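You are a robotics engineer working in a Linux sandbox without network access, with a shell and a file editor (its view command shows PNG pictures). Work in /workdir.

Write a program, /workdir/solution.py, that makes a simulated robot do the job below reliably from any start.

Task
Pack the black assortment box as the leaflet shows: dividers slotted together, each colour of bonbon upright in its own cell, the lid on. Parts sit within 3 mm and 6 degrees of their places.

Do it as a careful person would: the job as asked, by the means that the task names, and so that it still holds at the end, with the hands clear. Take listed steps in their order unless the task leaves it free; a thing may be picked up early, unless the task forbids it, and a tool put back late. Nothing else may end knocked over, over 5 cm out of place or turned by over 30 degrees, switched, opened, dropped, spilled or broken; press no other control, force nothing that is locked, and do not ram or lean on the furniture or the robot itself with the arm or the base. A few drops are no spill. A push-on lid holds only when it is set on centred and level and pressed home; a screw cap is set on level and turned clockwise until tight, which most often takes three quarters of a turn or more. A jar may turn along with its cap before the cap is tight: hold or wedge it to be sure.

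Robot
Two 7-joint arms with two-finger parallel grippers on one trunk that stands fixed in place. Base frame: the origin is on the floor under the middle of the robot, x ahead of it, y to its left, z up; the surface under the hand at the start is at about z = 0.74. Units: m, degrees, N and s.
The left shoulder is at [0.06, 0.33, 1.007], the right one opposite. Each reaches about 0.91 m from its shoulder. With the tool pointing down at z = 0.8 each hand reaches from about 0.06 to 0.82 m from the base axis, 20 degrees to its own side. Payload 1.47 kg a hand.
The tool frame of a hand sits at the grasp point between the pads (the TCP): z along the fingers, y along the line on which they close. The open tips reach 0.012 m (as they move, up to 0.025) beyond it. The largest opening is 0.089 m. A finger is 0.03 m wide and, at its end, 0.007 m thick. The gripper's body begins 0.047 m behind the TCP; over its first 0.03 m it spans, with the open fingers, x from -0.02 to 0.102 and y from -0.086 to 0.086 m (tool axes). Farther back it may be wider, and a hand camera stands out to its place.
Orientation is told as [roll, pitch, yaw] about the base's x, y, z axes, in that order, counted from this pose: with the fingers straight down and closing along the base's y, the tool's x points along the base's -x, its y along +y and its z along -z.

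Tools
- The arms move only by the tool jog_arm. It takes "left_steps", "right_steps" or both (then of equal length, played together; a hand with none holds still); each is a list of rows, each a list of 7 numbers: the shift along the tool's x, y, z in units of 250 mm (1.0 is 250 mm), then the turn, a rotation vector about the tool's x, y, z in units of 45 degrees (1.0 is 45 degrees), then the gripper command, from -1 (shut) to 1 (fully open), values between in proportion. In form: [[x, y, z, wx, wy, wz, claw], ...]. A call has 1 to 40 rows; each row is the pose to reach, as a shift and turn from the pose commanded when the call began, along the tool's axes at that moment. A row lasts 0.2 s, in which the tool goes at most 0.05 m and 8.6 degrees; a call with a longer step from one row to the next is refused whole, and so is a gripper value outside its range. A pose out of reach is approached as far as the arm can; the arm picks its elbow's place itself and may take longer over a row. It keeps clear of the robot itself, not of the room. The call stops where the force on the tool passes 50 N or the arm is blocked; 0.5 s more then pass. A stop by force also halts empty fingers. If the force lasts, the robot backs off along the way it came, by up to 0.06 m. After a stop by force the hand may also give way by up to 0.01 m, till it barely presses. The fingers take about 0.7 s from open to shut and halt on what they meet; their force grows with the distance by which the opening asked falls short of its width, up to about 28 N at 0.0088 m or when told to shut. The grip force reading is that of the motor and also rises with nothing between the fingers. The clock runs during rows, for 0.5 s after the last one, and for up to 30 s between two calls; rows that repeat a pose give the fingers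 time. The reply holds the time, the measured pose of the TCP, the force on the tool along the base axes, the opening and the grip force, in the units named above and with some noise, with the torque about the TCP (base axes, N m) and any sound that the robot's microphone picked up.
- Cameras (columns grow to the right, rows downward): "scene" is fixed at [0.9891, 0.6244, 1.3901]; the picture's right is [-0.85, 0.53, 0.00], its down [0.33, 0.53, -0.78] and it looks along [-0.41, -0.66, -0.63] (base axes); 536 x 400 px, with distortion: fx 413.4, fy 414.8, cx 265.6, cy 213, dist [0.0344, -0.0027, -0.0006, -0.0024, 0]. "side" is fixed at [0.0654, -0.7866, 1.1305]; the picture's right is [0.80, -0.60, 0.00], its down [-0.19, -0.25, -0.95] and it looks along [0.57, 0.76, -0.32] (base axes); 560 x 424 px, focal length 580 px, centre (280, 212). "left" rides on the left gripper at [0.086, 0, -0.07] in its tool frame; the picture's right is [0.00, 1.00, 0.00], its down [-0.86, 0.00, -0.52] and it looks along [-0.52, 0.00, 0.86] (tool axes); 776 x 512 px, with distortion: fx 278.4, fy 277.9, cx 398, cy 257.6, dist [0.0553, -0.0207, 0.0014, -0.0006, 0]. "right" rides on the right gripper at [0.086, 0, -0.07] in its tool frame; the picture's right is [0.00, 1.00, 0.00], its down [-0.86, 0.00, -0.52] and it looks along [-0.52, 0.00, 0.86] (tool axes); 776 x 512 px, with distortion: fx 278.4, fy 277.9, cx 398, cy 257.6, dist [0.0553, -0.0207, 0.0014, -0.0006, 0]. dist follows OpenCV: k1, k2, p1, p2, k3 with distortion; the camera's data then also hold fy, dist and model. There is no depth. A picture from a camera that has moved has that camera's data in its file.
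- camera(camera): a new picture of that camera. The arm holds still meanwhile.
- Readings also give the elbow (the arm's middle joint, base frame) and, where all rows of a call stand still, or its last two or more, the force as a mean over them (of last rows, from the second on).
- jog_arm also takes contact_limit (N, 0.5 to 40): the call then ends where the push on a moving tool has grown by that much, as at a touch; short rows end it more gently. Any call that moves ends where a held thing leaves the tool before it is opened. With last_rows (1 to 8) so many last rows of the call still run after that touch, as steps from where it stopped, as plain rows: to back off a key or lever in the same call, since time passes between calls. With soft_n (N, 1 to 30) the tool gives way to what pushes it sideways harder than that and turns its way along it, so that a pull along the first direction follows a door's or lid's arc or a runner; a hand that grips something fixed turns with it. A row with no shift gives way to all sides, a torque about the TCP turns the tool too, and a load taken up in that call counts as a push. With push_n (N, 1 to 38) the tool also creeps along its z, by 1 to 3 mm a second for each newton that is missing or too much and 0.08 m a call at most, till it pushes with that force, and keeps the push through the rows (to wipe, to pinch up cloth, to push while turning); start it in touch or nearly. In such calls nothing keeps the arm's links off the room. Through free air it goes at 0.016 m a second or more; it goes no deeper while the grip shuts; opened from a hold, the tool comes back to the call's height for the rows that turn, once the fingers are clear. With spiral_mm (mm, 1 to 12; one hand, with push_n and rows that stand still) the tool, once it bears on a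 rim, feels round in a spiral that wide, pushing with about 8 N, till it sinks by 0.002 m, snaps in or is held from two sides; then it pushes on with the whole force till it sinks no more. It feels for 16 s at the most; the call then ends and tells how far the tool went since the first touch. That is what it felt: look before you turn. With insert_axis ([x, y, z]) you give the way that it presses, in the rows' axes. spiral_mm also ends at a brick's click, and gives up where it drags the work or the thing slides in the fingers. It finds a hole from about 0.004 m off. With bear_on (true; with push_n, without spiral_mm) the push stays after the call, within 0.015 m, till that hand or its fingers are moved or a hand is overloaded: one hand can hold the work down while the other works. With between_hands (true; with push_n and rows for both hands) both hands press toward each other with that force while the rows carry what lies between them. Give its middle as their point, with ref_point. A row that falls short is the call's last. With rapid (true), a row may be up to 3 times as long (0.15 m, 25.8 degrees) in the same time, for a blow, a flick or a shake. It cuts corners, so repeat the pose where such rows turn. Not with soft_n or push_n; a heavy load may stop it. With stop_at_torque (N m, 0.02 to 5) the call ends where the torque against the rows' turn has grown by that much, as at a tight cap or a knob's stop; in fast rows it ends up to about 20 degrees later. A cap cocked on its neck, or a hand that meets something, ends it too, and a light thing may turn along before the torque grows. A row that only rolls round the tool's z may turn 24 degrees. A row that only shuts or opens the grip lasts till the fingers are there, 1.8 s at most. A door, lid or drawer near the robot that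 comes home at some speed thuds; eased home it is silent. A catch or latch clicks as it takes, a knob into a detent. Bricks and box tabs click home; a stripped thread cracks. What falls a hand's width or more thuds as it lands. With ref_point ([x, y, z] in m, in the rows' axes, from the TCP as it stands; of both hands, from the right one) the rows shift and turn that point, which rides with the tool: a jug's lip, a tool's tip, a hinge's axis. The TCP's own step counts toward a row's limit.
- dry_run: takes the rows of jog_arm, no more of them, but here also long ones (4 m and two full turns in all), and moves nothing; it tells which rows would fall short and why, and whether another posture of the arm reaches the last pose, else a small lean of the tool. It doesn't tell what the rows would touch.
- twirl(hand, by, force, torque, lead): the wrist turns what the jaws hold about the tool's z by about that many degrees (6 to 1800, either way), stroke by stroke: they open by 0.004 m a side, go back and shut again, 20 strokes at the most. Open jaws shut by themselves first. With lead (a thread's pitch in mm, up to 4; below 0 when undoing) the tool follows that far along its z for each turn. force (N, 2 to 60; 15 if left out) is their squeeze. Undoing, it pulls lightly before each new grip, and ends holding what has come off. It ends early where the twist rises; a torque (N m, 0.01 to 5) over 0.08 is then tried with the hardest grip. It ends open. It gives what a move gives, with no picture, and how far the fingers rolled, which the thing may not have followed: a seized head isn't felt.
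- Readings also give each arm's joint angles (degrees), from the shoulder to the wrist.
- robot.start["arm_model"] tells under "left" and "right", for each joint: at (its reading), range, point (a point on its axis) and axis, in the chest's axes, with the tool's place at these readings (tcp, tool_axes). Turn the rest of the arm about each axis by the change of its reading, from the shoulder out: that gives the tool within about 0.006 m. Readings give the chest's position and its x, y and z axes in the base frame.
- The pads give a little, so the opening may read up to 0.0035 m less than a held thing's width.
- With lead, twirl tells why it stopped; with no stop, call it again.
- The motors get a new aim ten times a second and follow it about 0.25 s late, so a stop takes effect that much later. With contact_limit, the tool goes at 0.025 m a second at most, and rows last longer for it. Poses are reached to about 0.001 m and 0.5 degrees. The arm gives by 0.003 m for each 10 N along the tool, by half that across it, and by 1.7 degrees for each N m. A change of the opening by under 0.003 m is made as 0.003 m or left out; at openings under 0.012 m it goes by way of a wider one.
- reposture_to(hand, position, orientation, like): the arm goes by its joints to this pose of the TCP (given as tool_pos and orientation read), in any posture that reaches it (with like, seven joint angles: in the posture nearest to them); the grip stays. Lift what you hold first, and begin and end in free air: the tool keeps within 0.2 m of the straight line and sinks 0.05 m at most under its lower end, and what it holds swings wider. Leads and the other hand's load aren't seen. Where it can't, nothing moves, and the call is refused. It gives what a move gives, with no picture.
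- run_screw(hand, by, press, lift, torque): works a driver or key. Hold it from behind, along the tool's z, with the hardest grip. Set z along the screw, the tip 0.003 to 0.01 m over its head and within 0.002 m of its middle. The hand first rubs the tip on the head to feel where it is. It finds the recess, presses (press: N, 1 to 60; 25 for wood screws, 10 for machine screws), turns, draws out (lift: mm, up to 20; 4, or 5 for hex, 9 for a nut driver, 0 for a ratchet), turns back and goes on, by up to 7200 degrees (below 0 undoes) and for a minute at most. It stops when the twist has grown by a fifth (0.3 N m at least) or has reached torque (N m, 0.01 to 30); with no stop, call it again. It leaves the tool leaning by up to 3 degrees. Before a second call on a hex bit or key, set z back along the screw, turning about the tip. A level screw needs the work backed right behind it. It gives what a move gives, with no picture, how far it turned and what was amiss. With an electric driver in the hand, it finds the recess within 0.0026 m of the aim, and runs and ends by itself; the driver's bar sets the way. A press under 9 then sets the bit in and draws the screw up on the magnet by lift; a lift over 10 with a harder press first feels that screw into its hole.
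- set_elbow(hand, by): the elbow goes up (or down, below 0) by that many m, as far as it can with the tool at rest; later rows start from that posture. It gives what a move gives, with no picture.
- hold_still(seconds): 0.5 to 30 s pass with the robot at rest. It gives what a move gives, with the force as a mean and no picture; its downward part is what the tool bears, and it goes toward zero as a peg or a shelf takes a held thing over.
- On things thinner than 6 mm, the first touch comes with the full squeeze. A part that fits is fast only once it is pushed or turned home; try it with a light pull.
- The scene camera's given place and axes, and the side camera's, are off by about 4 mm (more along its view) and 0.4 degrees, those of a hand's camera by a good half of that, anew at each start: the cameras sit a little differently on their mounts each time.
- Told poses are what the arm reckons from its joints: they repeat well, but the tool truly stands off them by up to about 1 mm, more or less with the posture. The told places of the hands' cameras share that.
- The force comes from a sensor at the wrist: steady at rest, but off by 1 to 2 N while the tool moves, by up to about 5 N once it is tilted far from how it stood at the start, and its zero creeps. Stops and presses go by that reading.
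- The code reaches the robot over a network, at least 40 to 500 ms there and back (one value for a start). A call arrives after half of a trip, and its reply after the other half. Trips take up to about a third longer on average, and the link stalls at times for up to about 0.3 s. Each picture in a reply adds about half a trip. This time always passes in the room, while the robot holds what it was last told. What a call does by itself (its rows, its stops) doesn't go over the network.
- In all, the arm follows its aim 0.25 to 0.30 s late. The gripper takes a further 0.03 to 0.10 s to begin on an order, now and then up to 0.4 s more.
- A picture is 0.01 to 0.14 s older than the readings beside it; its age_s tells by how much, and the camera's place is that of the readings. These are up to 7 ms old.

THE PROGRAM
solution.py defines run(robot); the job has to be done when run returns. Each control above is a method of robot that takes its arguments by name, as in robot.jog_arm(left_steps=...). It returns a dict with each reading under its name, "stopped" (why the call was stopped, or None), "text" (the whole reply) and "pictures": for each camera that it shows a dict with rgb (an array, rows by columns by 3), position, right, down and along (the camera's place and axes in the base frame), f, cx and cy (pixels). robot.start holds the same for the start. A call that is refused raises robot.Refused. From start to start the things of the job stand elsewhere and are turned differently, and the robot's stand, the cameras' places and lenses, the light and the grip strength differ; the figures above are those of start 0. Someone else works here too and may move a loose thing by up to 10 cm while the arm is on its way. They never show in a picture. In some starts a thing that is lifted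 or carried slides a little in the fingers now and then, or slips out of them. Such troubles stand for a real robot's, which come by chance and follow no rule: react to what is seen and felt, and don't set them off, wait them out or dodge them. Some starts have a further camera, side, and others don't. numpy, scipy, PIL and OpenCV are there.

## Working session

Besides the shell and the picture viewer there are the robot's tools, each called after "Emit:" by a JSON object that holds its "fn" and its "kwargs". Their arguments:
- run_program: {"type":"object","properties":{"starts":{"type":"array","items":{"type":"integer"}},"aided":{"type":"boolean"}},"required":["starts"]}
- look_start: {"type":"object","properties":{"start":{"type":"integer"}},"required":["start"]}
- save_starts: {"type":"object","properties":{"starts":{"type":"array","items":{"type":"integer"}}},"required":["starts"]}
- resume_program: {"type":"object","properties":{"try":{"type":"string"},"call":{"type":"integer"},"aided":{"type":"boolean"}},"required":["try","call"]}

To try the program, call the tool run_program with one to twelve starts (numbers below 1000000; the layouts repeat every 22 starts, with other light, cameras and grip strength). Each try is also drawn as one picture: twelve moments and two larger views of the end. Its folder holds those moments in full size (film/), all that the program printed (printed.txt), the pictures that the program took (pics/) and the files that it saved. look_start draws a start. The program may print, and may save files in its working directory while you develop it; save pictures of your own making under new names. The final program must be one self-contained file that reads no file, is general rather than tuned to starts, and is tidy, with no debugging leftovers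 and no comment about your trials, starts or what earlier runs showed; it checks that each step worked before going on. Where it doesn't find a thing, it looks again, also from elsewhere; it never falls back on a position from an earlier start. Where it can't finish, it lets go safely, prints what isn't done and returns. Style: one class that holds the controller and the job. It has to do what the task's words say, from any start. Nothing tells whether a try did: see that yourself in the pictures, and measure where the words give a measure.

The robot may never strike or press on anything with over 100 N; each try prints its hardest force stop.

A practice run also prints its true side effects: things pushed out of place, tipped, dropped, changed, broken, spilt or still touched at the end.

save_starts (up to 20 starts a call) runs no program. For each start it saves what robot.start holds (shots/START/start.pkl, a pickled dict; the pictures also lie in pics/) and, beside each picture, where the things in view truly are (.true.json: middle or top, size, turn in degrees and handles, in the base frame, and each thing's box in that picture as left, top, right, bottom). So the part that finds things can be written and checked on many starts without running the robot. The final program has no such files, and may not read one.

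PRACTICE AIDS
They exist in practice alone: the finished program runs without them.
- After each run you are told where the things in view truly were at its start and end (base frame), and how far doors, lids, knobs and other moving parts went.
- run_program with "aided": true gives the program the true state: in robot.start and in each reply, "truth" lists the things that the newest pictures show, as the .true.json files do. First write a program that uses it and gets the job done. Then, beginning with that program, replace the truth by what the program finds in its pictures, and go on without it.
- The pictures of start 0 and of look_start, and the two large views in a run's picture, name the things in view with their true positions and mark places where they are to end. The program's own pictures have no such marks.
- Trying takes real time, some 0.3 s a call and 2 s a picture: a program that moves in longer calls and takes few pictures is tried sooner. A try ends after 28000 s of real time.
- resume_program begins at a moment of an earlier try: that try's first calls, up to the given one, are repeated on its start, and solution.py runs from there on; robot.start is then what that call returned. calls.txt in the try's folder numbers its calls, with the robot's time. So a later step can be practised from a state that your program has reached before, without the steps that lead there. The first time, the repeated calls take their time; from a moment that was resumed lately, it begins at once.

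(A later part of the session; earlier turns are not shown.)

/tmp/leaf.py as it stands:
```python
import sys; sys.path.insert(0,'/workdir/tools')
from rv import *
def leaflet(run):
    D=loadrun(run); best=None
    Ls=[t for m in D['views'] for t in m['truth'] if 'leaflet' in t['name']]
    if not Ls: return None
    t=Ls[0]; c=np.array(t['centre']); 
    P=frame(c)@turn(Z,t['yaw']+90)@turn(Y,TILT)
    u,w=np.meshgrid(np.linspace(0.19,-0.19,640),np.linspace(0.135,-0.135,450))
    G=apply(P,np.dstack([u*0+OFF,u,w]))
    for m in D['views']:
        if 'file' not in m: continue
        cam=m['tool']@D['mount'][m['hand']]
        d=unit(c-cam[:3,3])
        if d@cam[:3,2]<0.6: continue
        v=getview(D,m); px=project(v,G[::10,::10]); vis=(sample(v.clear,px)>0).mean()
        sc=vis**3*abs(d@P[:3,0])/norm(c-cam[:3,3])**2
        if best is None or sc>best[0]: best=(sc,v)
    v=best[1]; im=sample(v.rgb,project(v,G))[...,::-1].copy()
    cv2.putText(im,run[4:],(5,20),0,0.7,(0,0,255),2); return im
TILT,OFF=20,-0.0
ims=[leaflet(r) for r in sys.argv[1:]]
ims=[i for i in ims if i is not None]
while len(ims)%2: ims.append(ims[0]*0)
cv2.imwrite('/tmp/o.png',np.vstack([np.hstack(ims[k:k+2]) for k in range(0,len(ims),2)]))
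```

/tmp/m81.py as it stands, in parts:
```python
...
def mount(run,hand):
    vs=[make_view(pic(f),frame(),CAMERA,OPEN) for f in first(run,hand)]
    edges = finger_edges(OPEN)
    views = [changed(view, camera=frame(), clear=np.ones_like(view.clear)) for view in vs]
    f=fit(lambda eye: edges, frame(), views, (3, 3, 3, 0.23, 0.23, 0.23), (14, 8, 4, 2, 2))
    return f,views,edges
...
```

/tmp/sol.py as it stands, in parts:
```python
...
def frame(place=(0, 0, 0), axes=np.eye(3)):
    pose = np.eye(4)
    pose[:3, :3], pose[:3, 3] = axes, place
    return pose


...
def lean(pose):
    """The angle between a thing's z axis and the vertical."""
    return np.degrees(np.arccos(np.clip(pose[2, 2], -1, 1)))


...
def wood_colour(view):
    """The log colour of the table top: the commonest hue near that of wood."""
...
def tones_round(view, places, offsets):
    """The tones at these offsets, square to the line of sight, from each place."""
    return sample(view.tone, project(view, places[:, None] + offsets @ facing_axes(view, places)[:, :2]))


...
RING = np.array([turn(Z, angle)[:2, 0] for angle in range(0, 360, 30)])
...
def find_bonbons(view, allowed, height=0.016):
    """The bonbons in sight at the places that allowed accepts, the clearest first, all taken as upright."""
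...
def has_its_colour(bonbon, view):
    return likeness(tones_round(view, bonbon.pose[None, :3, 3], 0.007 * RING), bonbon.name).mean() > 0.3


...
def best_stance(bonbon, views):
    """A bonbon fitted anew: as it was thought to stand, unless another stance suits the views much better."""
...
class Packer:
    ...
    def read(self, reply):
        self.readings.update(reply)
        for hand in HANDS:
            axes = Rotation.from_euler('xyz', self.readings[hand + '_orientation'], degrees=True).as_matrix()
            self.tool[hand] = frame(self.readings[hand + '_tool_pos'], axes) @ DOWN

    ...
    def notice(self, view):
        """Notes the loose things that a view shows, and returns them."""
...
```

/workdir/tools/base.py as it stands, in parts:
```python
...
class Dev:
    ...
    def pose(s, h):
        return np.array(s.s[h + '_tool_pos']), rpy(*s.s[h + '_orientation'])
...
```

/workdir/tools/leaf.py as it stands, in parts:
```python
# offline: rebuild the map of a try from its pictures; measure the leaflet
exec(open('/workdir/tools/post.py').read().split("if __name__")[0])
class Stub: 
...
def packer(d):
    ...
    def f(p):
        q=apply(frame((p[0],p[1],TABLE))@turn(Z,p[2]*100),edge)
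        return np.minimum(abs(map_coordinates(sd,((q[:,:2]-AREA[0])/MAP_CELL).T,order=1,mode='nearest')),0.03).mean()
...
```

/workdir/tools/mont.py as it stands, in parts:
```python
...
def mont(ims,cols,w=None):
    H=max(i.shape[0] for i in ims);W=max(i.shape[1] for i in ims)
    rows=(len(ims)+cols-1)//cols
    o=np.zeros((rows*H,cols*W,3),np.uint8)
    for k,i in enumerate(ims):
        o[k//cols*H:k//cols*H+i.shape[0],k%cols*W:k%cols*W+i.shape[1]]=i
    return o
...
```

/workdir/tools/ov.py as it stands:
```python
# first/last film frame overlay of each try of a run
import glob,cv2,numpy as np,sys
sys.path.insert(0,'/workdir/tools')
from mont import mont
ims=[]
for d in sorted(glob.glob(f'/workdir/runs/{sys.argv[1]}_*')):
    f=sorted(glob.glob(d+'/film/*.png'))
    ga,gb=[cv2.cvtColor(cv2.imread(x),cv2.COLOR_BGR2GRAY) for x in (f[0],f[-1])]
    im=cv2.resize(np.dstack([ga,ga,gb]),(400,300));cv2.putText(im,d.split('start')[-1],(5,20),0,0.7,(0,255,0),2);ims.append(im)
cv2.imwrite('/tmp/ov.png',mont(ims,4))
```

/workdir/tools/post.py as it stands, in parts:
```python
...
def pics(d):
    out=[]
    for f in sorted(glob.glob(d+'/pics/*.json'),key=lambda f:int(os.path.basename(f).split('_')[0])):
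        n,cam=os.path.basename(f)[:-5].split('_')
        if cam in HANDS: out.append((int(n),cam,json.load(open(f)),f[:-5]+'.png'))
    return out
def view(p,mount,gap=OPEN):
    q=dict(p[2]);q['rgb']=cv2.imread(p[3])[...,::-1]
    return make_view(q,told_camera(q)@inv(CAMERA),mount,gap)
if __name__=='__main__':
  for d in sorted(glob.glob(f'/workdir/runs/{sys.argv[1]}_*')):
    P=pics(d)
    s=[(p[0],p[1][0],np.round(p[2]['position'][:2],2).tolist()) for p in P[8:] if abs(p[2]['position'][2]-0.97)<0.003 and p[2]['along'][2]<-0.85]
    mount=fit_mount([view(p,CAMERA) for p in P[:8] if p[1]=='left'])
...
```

```bash
cd /workdir; wc -c runs/053_*/printed.txt | tail -1; python3 tools/leafshift.py 053; python3 tools/ov.py 053; python3 tools/post.py 053; cat > /tmp/m2.py <<'E'
import numpy as np
R={160:([604,109],[604,130],[605,88],[624,66],[582,67],[625,151],[583,109],[583,151],[625,110],[605,108],[603,110]),
161:([654,59],[654,80],[654,38],[676,18],[633,17],[676,101],[634,59],[632,101],[674,60],[655,59],[653,60]),
162:([604,109],[604,130],[604,88],[624,67],[583,67],[625,152],[583,109],[583,151],[626,110],[605,109],[603,110]),
151:([604,10],[604,32],[604,-10],[625,-32],[583,-31],[624,53],[583,11],[583,53],[625,10],[604,10],[603,10]),
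153:([654,-41],[654,-20],[655,-62],[675,-84],[633,-83],[674,2],[633,-41],[633,1],[675,-41],[655,-42],[653,-40]),
147:([654,-41],[654,-20],[654,-62],[674,-82],[632,-84],[675,1],[632,-41],[633,1],[674,-42],[654,-42],[653,-40]),
148:([654,9],[654,30],[654,-13],[675,-33],[633,-34],[676,50],[634,8],[632,50],[675,8],[654,8],[653,10]),
149:([654,60],[654,81],[654,39],[674,17],[633,17],[675,102],[632,61],[633,102],[675,58],[655,59],[653,60]),
150:([654,-41],[654,-20],[654,-62],[674,-83],[632,-83],[676,0],[633,-41],[633,1],[674,-41],[655,-42],[653,-40]),
152:([604,8],[604,29],[605,-13],[625,-34],[583,-33],[625,51],[583,8],[583,50],[626,8],[605,8],[603,10]),
154:([654,-41],[654,-20],[654,-62],[676,-84],[633,-83],[675,1],[634,-41],[633,1],[675,-41],[655,-42],[653,-40]),
159:([654,58],[654,79],[655,38],[675,16],[634,16],[675,101],[633,59],[634,100],[676,59],[655,58],[653,60])}
E
sed -n '/^N=/,$p' /tmp/m.py >> /tmp/m2.py; python3 /tmp/m2.py
```

```text
0 total
053_start147 leaflet shift mm:  0.8  0.8  0.8  0.8  0.9  0.8  0.9  0.9  0.8  0.9  0.1 ['386s', '505s', '613s']
053_start148 leaflet shift mm:  0.3  0.3  0.3  0.3  0.3  0.3  0.3  0.3  0.3  0.3  0.0 ['272s', '340s', '400s']
053_start149 leaflet shift mm:  0.3  0.3  0.4  0.4  0.4  0.4  0.4  0.3  0.4  0.3  0.0 ['323s', '381s', '468s']
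053_start150 leaflet shift mm:  0.3  0.2  0.2  0.3  0.2  0.3  0.3  0.3  0.3  0.2  0.1 ['274s', '323s', '396s']
053_start151 leaflet shift mm:  0.5  0.5  0.5  0.6  0.5  0.5  0.6  0.4  0.5  0.5  0.2 ['288s', '340s', '403s']
053_start152 leaflet shift mm:  0.4  0.4  0.4  0.4  0.4  0.4    ?    ?    ?  0.3  0.1 ['211s', '250s', '292s']
053_start153 leaflet shift mm:  0.4  0.5  0.5  0.5  0.4  0.4  0.5  0.5  0.4  0.4  0.1 ['257s', '320s', '368s']
053_start154 leaflet shift mm:  0.3  0.3  0.3  0.3  0.3  0.3  0.3  0.4  0.4  0.3  0.1 ['266s', '314s', '387s']
053_start159 leaflet shift mm:  0.4  0.4  0.4  0.4  0.4  0.4  0.4  0.4  0.4  0.4  0.1 ['254s', '306s', '353s']
053_start160 leaflet shift mm:  0.3  0.3  0.3  0.3  0.3  0.3  0.4  0.4  0.3  0.3  0.1 ['227s', '285s', '319s']
053_start161 leaflet shift mm:  0.4  0.4  0.5  0.5  0.5  0.5  0.5  0.5  0.5  0.5  0.1 ['298s', '375s', '456s']
053_start162 leaflet shift mm:  0.3  0.4  0.3  0.4  0.4  0.3  0.3  0.3  0.4  0.4  0.1 ['280s', '354s', '407s']
053_start147 searches [(45, 'l', [0.59, 0.02]), (47, 'l', [0.66, 0.09]), (72, 'l', [0.41, -0.0]), (74, 'l', [0.48, 0.07]), (150, 'r', [0.7, -0.28]), (152, 'r', [0.77, -0.21]), (159, 'r', [0.7, -0.28]), (161, 'r', [0.77, -0.21]), (211, 'l', [0.59, -0.0]), (213, 'l', [0.66, 0.07]), (221, 'r', [0.7, -0.18]), (223, 'r', [0.77, -0.11])]
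     287 che[0.1 -0.1] lim[-0.2 -0.9] lem[-0.5 0.9] coc[-0.1 0.2] apr[-1.9 0.8] esp[-0.7 -0.7]
053_start148 searches []
     215 che[0.5 -0.5] lim[0.6 -0.1] lem[0.1 0.4] coc[-0.7 -0.3] apr[0.3 -0.8] esp[-0.1 -0.7]
053_start149 searches [(25, 'l', [0.62, 0.03]), (27, 'l', [0.69, 0.1]), (45, 'l', [0.41, 0.06]), (47, 'l', [0.48, 0.13]), (207, 'l', [0.46, -0.02]), (209, 'l', [0.53, 0.05]), (239, 'l', [0.59, -0.02]), (241, 'l', [0.66, 0.05])]
     268 che[0.2 0.6] lim[0.5 -1.5] lem[-1.1 -0.2] coc[0.3 0.5] apr[-1.1 1.1] esp[0.3 -0.5]
053_start150 searches [(138, 'r', [0.35, -0.36]), (140, 'r', [0.42, -0.29]), (171, 'l', [0.54, -0.04]), (173, 'l', [0.61, 0.03])]
     204 che[0.9 -0.5] lim[-0.7 0.3] lem[-0.6 0.3] coc[-0.1 0.5] apr[-0.2 0.0] esp[-1.5 0.3]
053_start151 searches [(62, 'l', [0.61, 0.16]), (65, 'l', [0.68, 0.23]), (67, 'l', [0.61, 0.16]), (70, 'l', [0.68, 0.23])]
     221 che[-0.7 0.1] lim[0.5 -0.1] lem[-0.4 -0.1] coc[-0.0 0.6] apr[-0.2 1.0] esp[0.2 0.0]
053_start152 searches []
     179 che[-0.2 0.5] lim[0.9 -0.3] lem[0.4 -0.6] coc[-0.4 -0.3] apr[-0.7 -0.5] esp[-0.1 0.6]
053_start153 searches []
     207 che[-0.7 0.8] lim[0.5 -0.3] lem[0.5 -1.1] coc[-0.3 -0.4] apr[-0.1 -0.2] esp[-0.3 0.1]
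053_start154 searches [(62, 'l', [0.56, 0.19]), (64, 'l', [0.63, 0.26]), (126, 'r', [0.58, -0.17]), (129, 'r', [0.65, -0.1]), (202, 'r', [0.58, -0.35]), (205, 'r', [0.65, -0.28])]
     222 che[-0.0 0.3] lim[0.0 0.3] lem[0.9 -0.3] coc[0.1 0.3] apr[0.7 0.6] esp[0.2 0.4]
053_start159 searches []
     176 che[-0.2 0.3] lim[1.0 -0.3] lem[-0.6 -0.9] coc[1.2 -0.7] apr[-0.7 0.3] esp[1.2 -0.6]
053_start160 searches [(197, 'l', [0.67, 0.28]), (199, 'l', [0.74, 0.35]), (202, 'l', [0.67, 0.28]), (204, 'l', [0.74, 0.35])]
     218 che[-0.3 0.3] lim[-0.2 1.1] lem[-0.5 -0.3] coc[-0.4 0.0] apr[0.0 0.3] esp[-1.1 -0.1]
053_start161 searches []
     243 che[0.8 -0.4] lim[-0.4 1.4] lem[0.6 0.8] coc[-0.7 -0.0] apr[0.0 0.6] esp[0.0 -0.3]
053_start162 searches []
     207 che[-0.2 0.8] lim[0.8 0.9] lem[-0.8 -0.3] coc[-0.3 -0.4] apr[-0.5 -0.2] esp[0.3 -0.3]
160 grid shift [ 1.3 -1. ] max vs grid 1.7 lemon  max vs box start 2.8 lid
161 grid shift [ 1. -1.] max vs grid 1.4 lemon  max vs box start 2.2 cherry
162 grid shift [ 1. -1.] max vs grid 1.4 lime  max vs box start 2.2 lid
151 grid shift [1.  0.7] max vs grid 1.1 cherry  max vs box start 1.4 s+
153 grid shift [ 1.3 -1. ] max vs grid 1.7 cherry  max vs box start 2.8 lid
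147 grid shift [ 1. -1.] max vs grid 1.4 lemon  max vs box start 2.2 lid
148 grid shift [ 1.  -1.3] max vs grid 1.2 cherry  max vs box start 2.8 cherry
149 grid shift [1. 0.] max vs grid 2.0 lime  max vs box start 2.2 lime
150 grid shift [ 1. -1.] max vs grid 1.4 cherry  max vs box start 2.8 cherry
152 grid shift [ 1.3 -2. ] max vs grid 1.1 espresso  max vs box start 2.8 s-
154 grid shift [ 1. -1.] max vs grid 1.4 lemon  max vs box start 2.8 lemon
159 grid shift [ 1.3 -1.7] max vs grid 0.9 s-  max vs box start 2.8 espresso
```

View /tmp/ov.png

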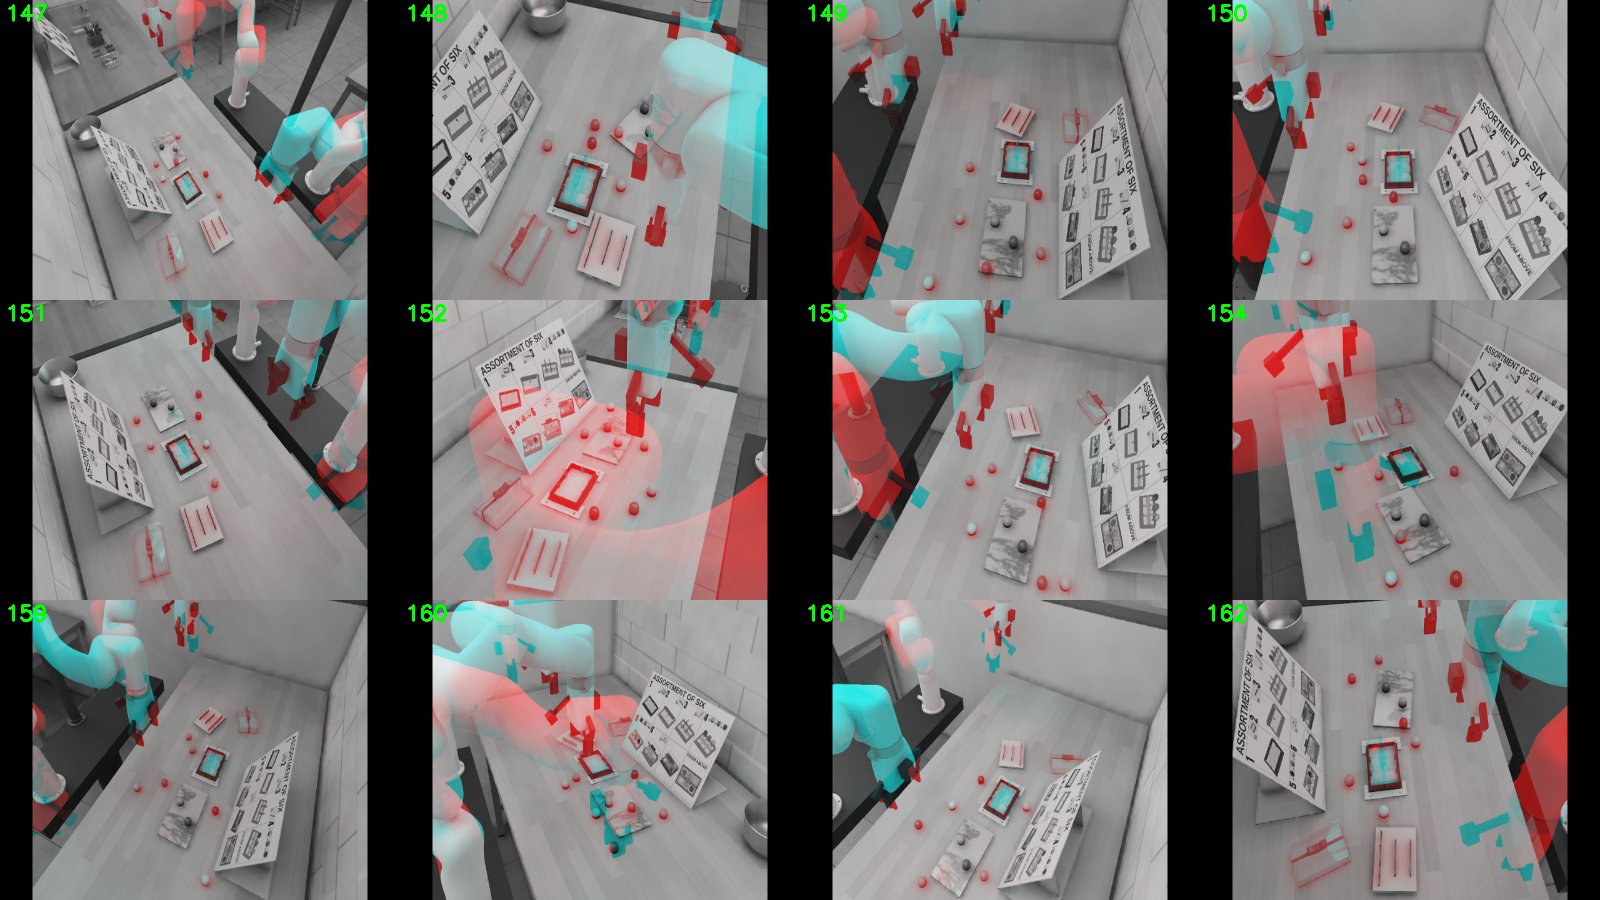

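```bash
cd /workdir && cat > tools/ev.py <<'E'
# montage of the pictures round each search of a run: ev.py RUN start...
exec(open('/workdir/tools/post.py').read().split("if __name__")[0])
ims=[]
for st in sys.argv[2:]:
    P=pics(f'/workdir/runs/{sys.argv[1]}_start{st}')
    k=[i for i,p in enumerate(P) if i>=8 and abs(p[2]['position'][2]-0.97)<0.003 and p[2]['along'][2]<-0.85]
    for i in k[::2]:
        for p in P[i-3:i+2]:
            im=cv2.resize(cv2.imread(p[3])[:440,88:688],(320,235),interpolation=cv2.INTER_AREA);cv2.putText(im,f'{st}:{p[0]}{p[1][0]}',(3,16),0,0.55,(0,0,255),2);ims.append(im)
cv2.imwrite('/tmp/ev.png',mont(ims,5))
E
python3 tools/ev.py 053 147; cp /tmp/ev.png /tmp/ev1.png; python3 tools/ev.py 053 149 150; cp /tmp/ev.png /tmp/ev2.png; python3 tools/ev.py 053 151 154 160; cp /tmp/ev.png /tmp/ev3.png
```

```text
(no output)
```

View /tmp/ev1.png

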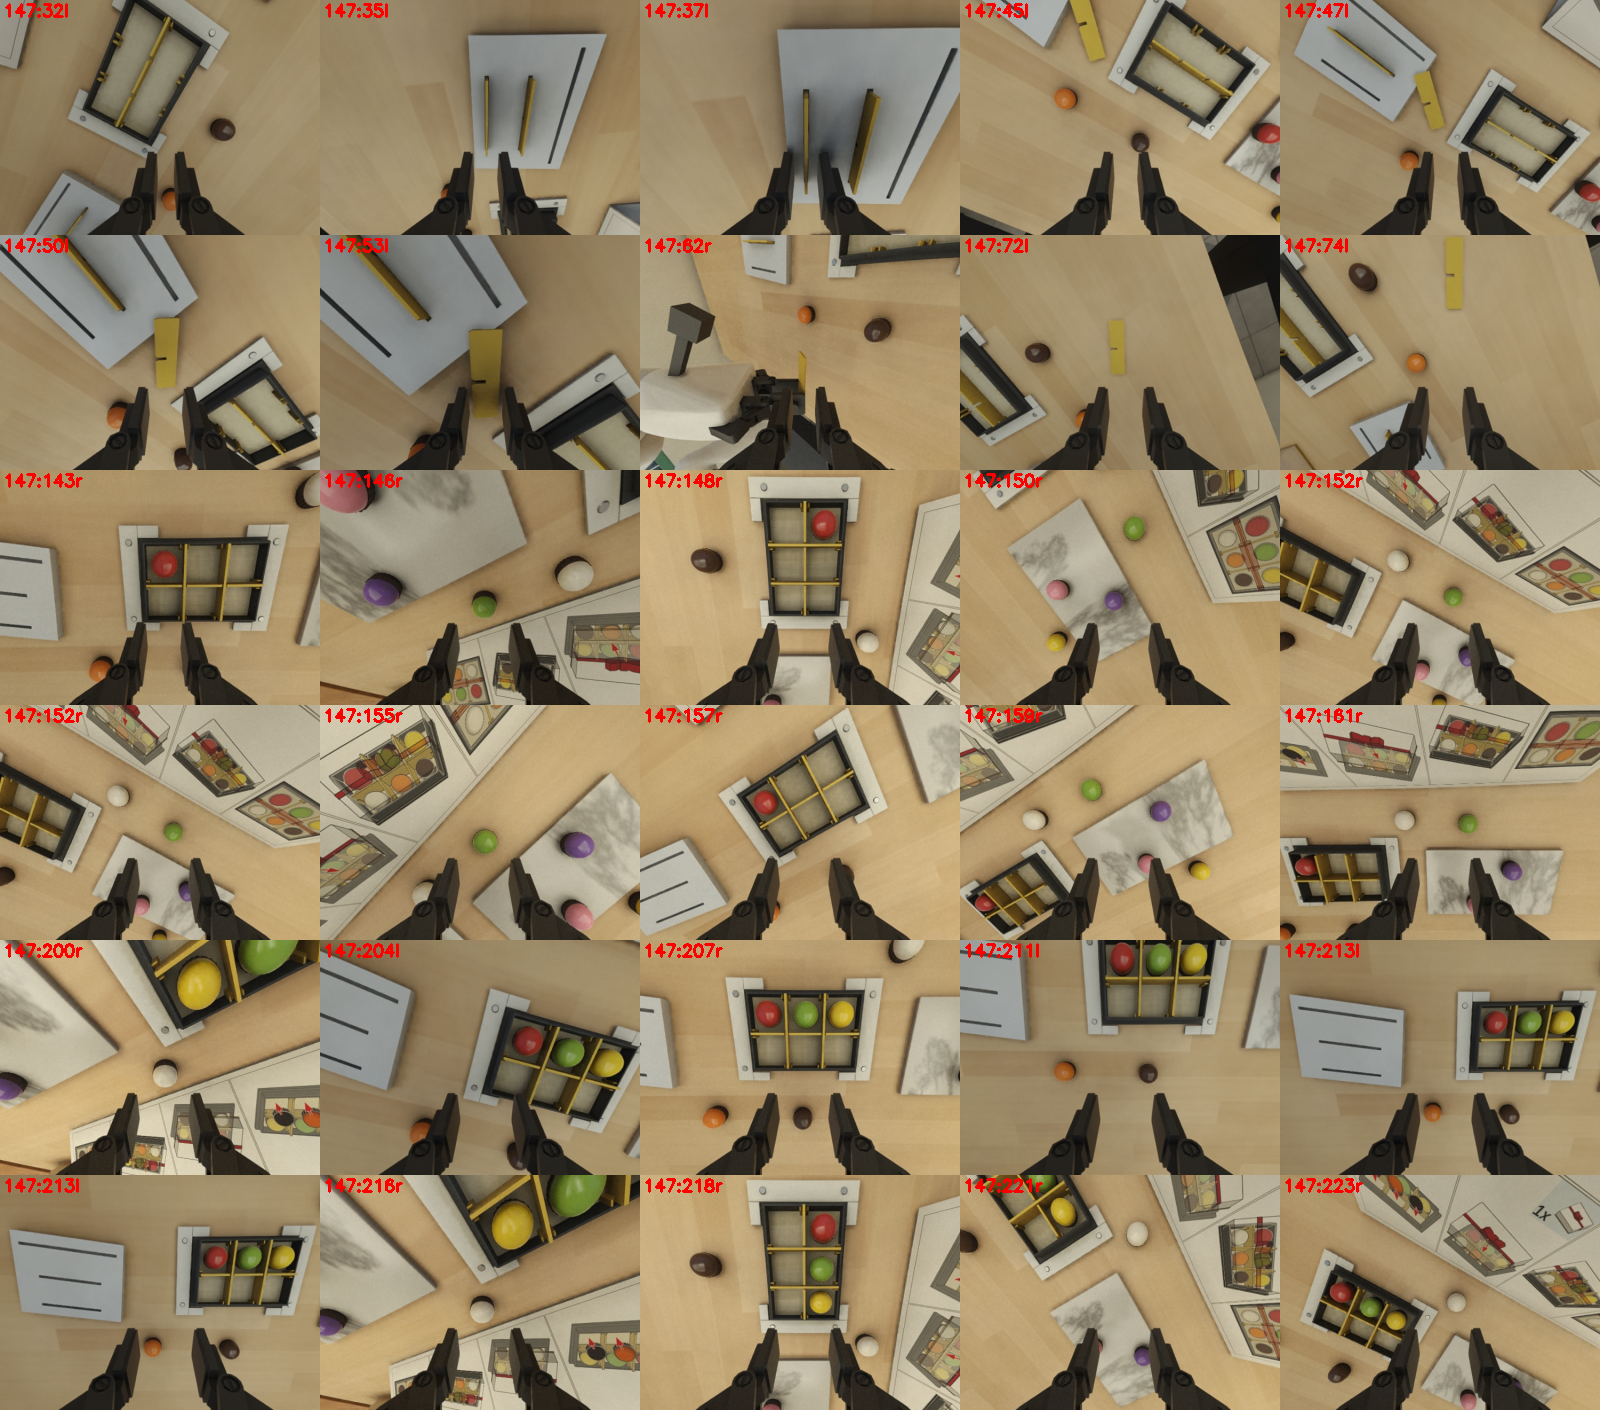

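View /tmp/ev2.png

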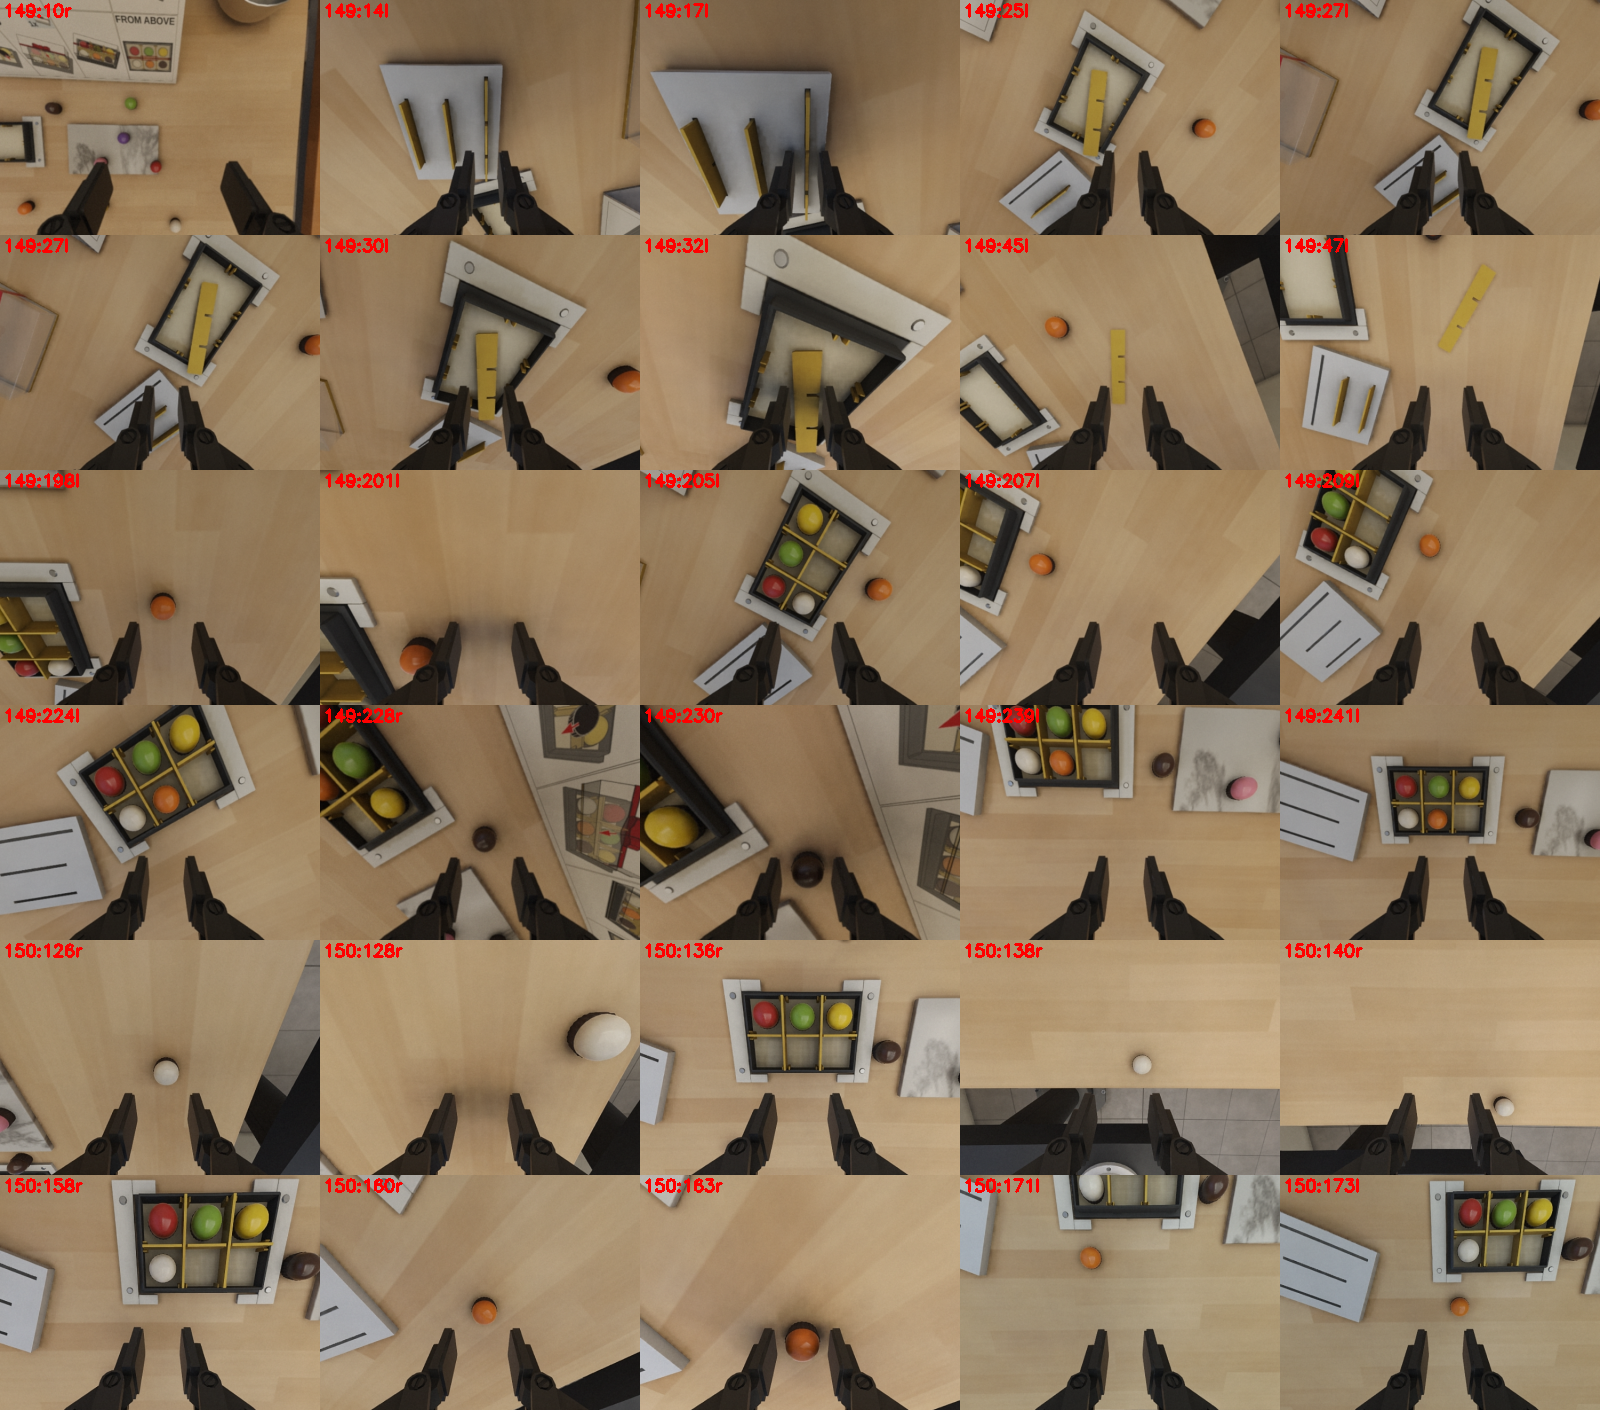

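View /tmp/ev3.png

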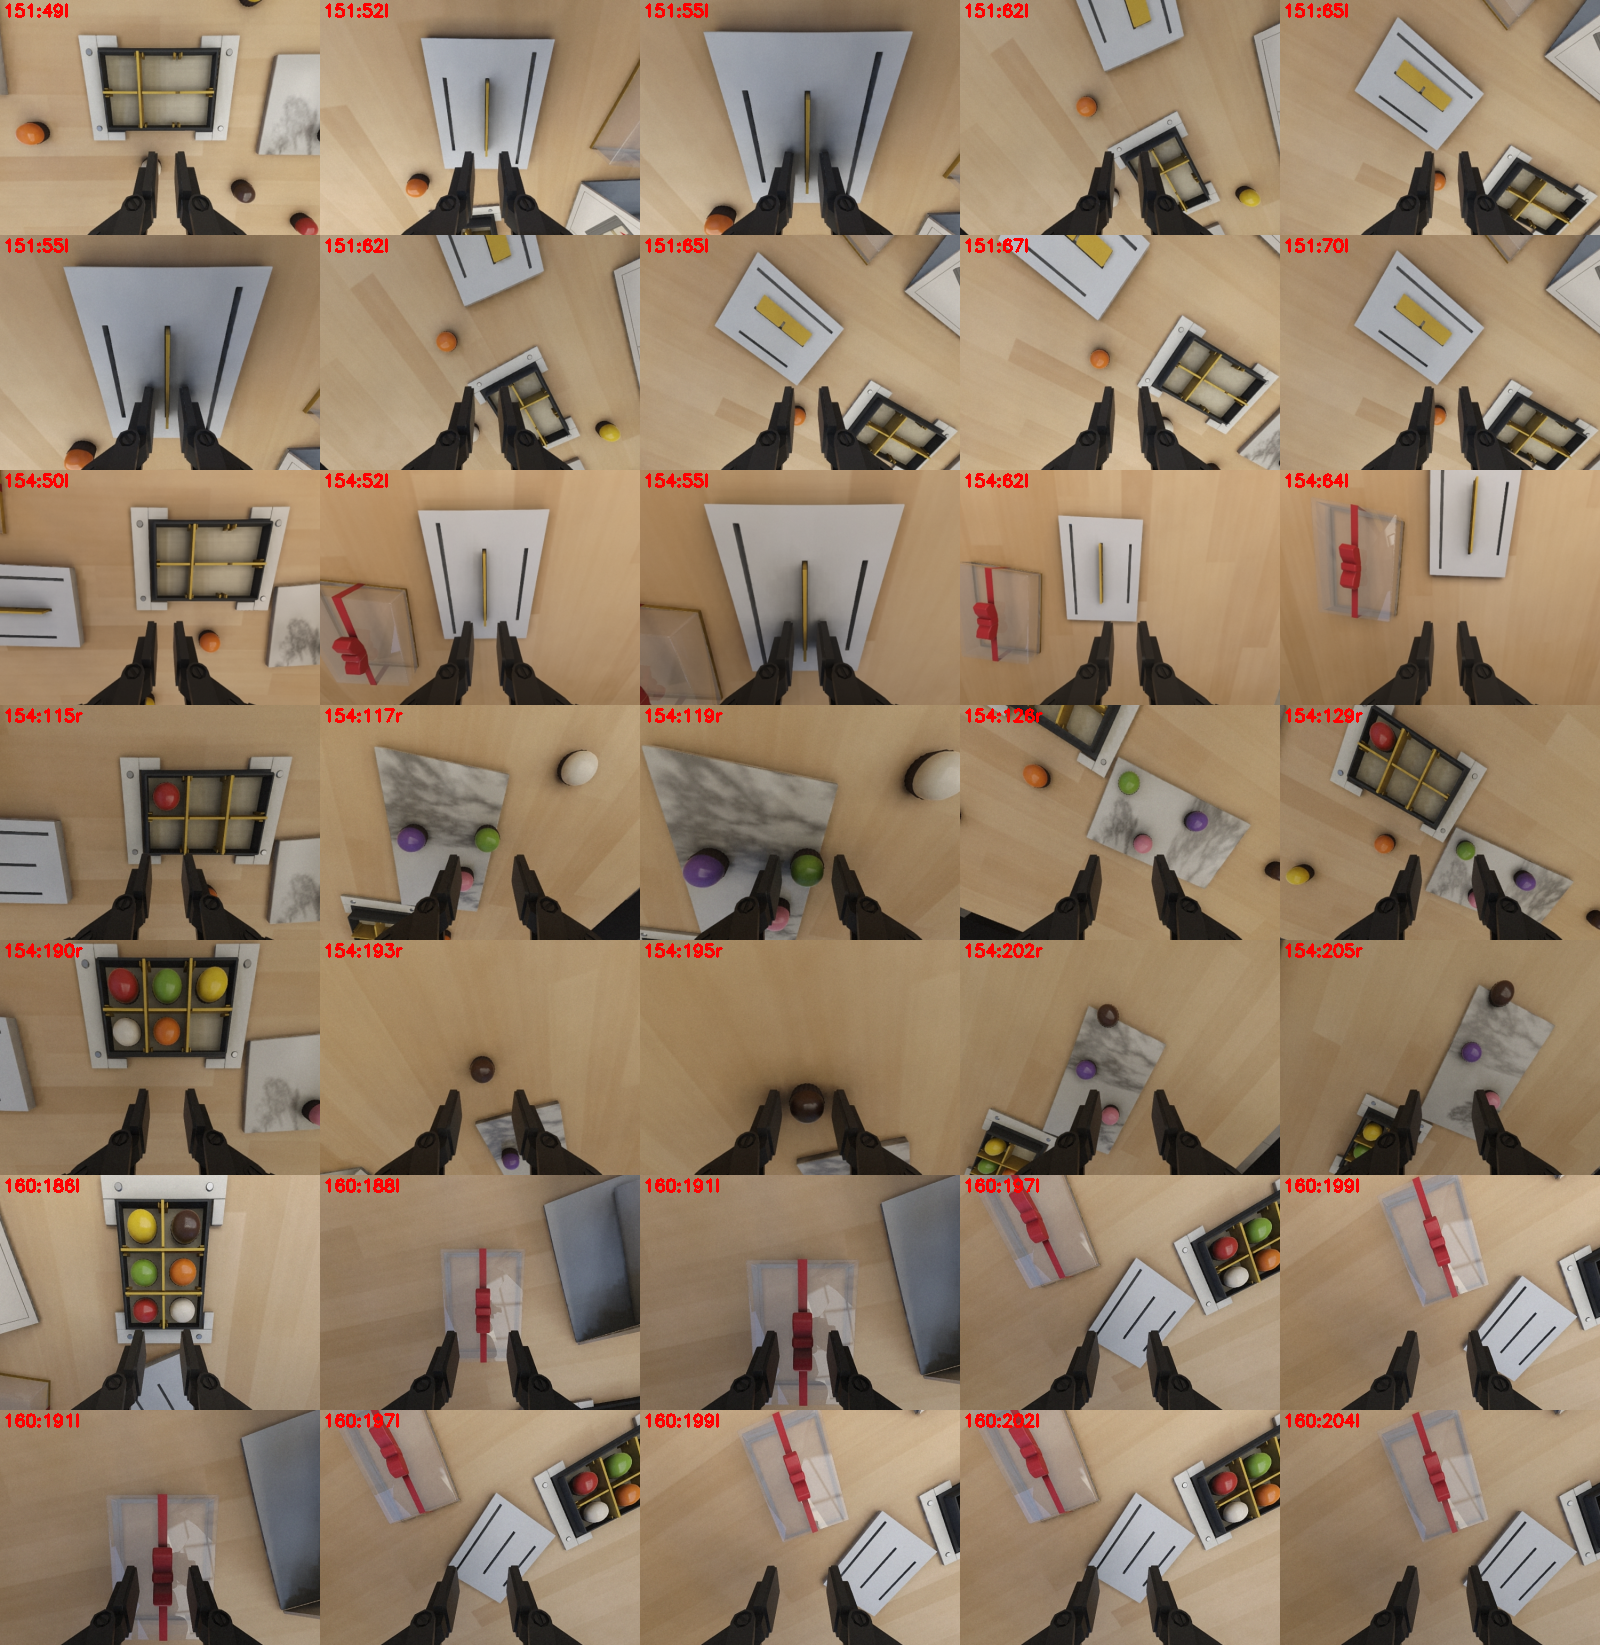

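```bash
cd /workdir && cat > /tmp/e.py <<'E'
exec(open('/workdir/tools/leaf.py').read())
d='/workdir/runs/053_start147';s=packer(d);P={p[0]:p for p in s.P}
for v in s.views: s.notice(v)
print([(t.name,t.pose[:2,3].round(3).tolist(),round(t.votes,1)) for t in s.sightings])
print('survey wood',[(-np.diff(wood_colour(v))).round(2).tolist() for v in s.views])
print([n for n in P if 140<n<240])
for n,name,pl in [(146,'lime',(0.738,-0.242)),(155,'lime',(0.738,-0.242)),(164,'lime',(0.738,-0.242)),(200,'coconut',(0.743,-0.147)),(216,'coconut',(0.743,-0.147)),(226,'coconut',(0.743,-0.147))]:
    if n not in P: continue
    v=view(P[n],s.mount['right'],0.044)
    t=Record(name=name,pose=frame((*pl,0.752)),hidden=0.0)
    b=best_stance(t,[v])
    print(n,'wood',(-np.diff(wood_colour(v))).round(2),'found',[(f.name,f.pose[:2,3].round(3).tolist(),round(f.share,2)) for f in find_bonbons(v,s.is_open_table)],'| fit',b.pose[:3,3].round(4),round(b.share,2),round(lean(b.pose)),has_its_colour(b,v),np.median(tones_round(v,b.pose[None,:3,3],0.007*RING)[0],0).round(2))
E
python3 /tmp/e.py
```

```text
[('coconut', [0.725, -0.129], np.float64(0.5)), ('short divider', [0.606, 0.206], np.float64(2.0)), ('short divider', [0.646, 0.201], np.float64(2.0)), ('long divider', [0.685, 0.197], np.float64(1.6)), ('lid', [0.863, 0.163], np.float64(2.0)), ('apricot', [0.537, 0.089], np.float64(5.4)), ('coconut', [0.741, -0.148], np.float64(4.5)), ('lemon', [0.544, -0.325], np.float64(2.9)), ('cherry', [0.637, -0.183], np.float64(3.5)), ('rose', [0.6, -0.257], np.float64(2.6)), ('lime', [0.735, -0.242], np.float64(3.1)), ('espresso', [0.533, -0.038], np.float64(5.8)), ('coconut', [0.625, 0.032], np.float64(0.5)), ('coconut', [0.678, 0.03], np.float64(0.2)), ('blueberry', [0.662, -0.311], np.float64(2.6))]
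survey wood [[0.11999999731779099, 0.28999999165534973], [0.1599999964237213, 0.36000001430511475], [0.11999999731779099, 0.2800000011920929], [0.15000000596046448, 0.3400000035762787], [0.12999999523162842, 0.30000001192092896], [0.15000000596046448, 0.3400000035762787], [0.14000000059604645, 0.3100000023841858], [0.15000000596046448, 0.3499999940395355]]
[143, 146, 148, 150, 152, 155, 157, 159, 161, 164, 166, 170, 176, 184, 186, 188, 193, 198, 200, 204, 207, 211, 213, 216, 218, 221, 223, 225, 227, 232]
146 wood [0.04 0.14] found [('cherry', [0.604, -0.258], np.float64(0.9))] | fit [ 0.7396 -0.2435  0.7522] 0.85 0 False [-0.23  0.84 -0.39]
155 wood [0.04 0.13] found [('cherry', [0.6, -0.257], np.float64(0.76))] | fit [ 0.7377 -0.2414  0.756 ] 0.94 0 False [-0.22  0.88 -0.27]
164 wood [0.15 0.33] found [('coconut', [0.742, -0.15], np.float64(1.0)), ('blueberry', [0.663, -0.313], np.float64(0.92)), ('lime', [0.736, -0.242], np.float64(0.83)), ('rose', [0.599, -0.26], np.float64(0.75))] | fit [ 0.7358 -0.2422  0.7521] 0.86 0 True [-0.35  0.58 -0.16]
200 wood [0.04 0.14] found [] | fit [ 0.7417 -0.1473  0.7564] 0.93 0 False [ 0.01  0.03 -0.07]
216 wood [0.04 0.14] found [] | fit [ 0.7419 -0.1472  0.7562] 0.93 0 False [ 0.02  0.02 -0.05]
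```

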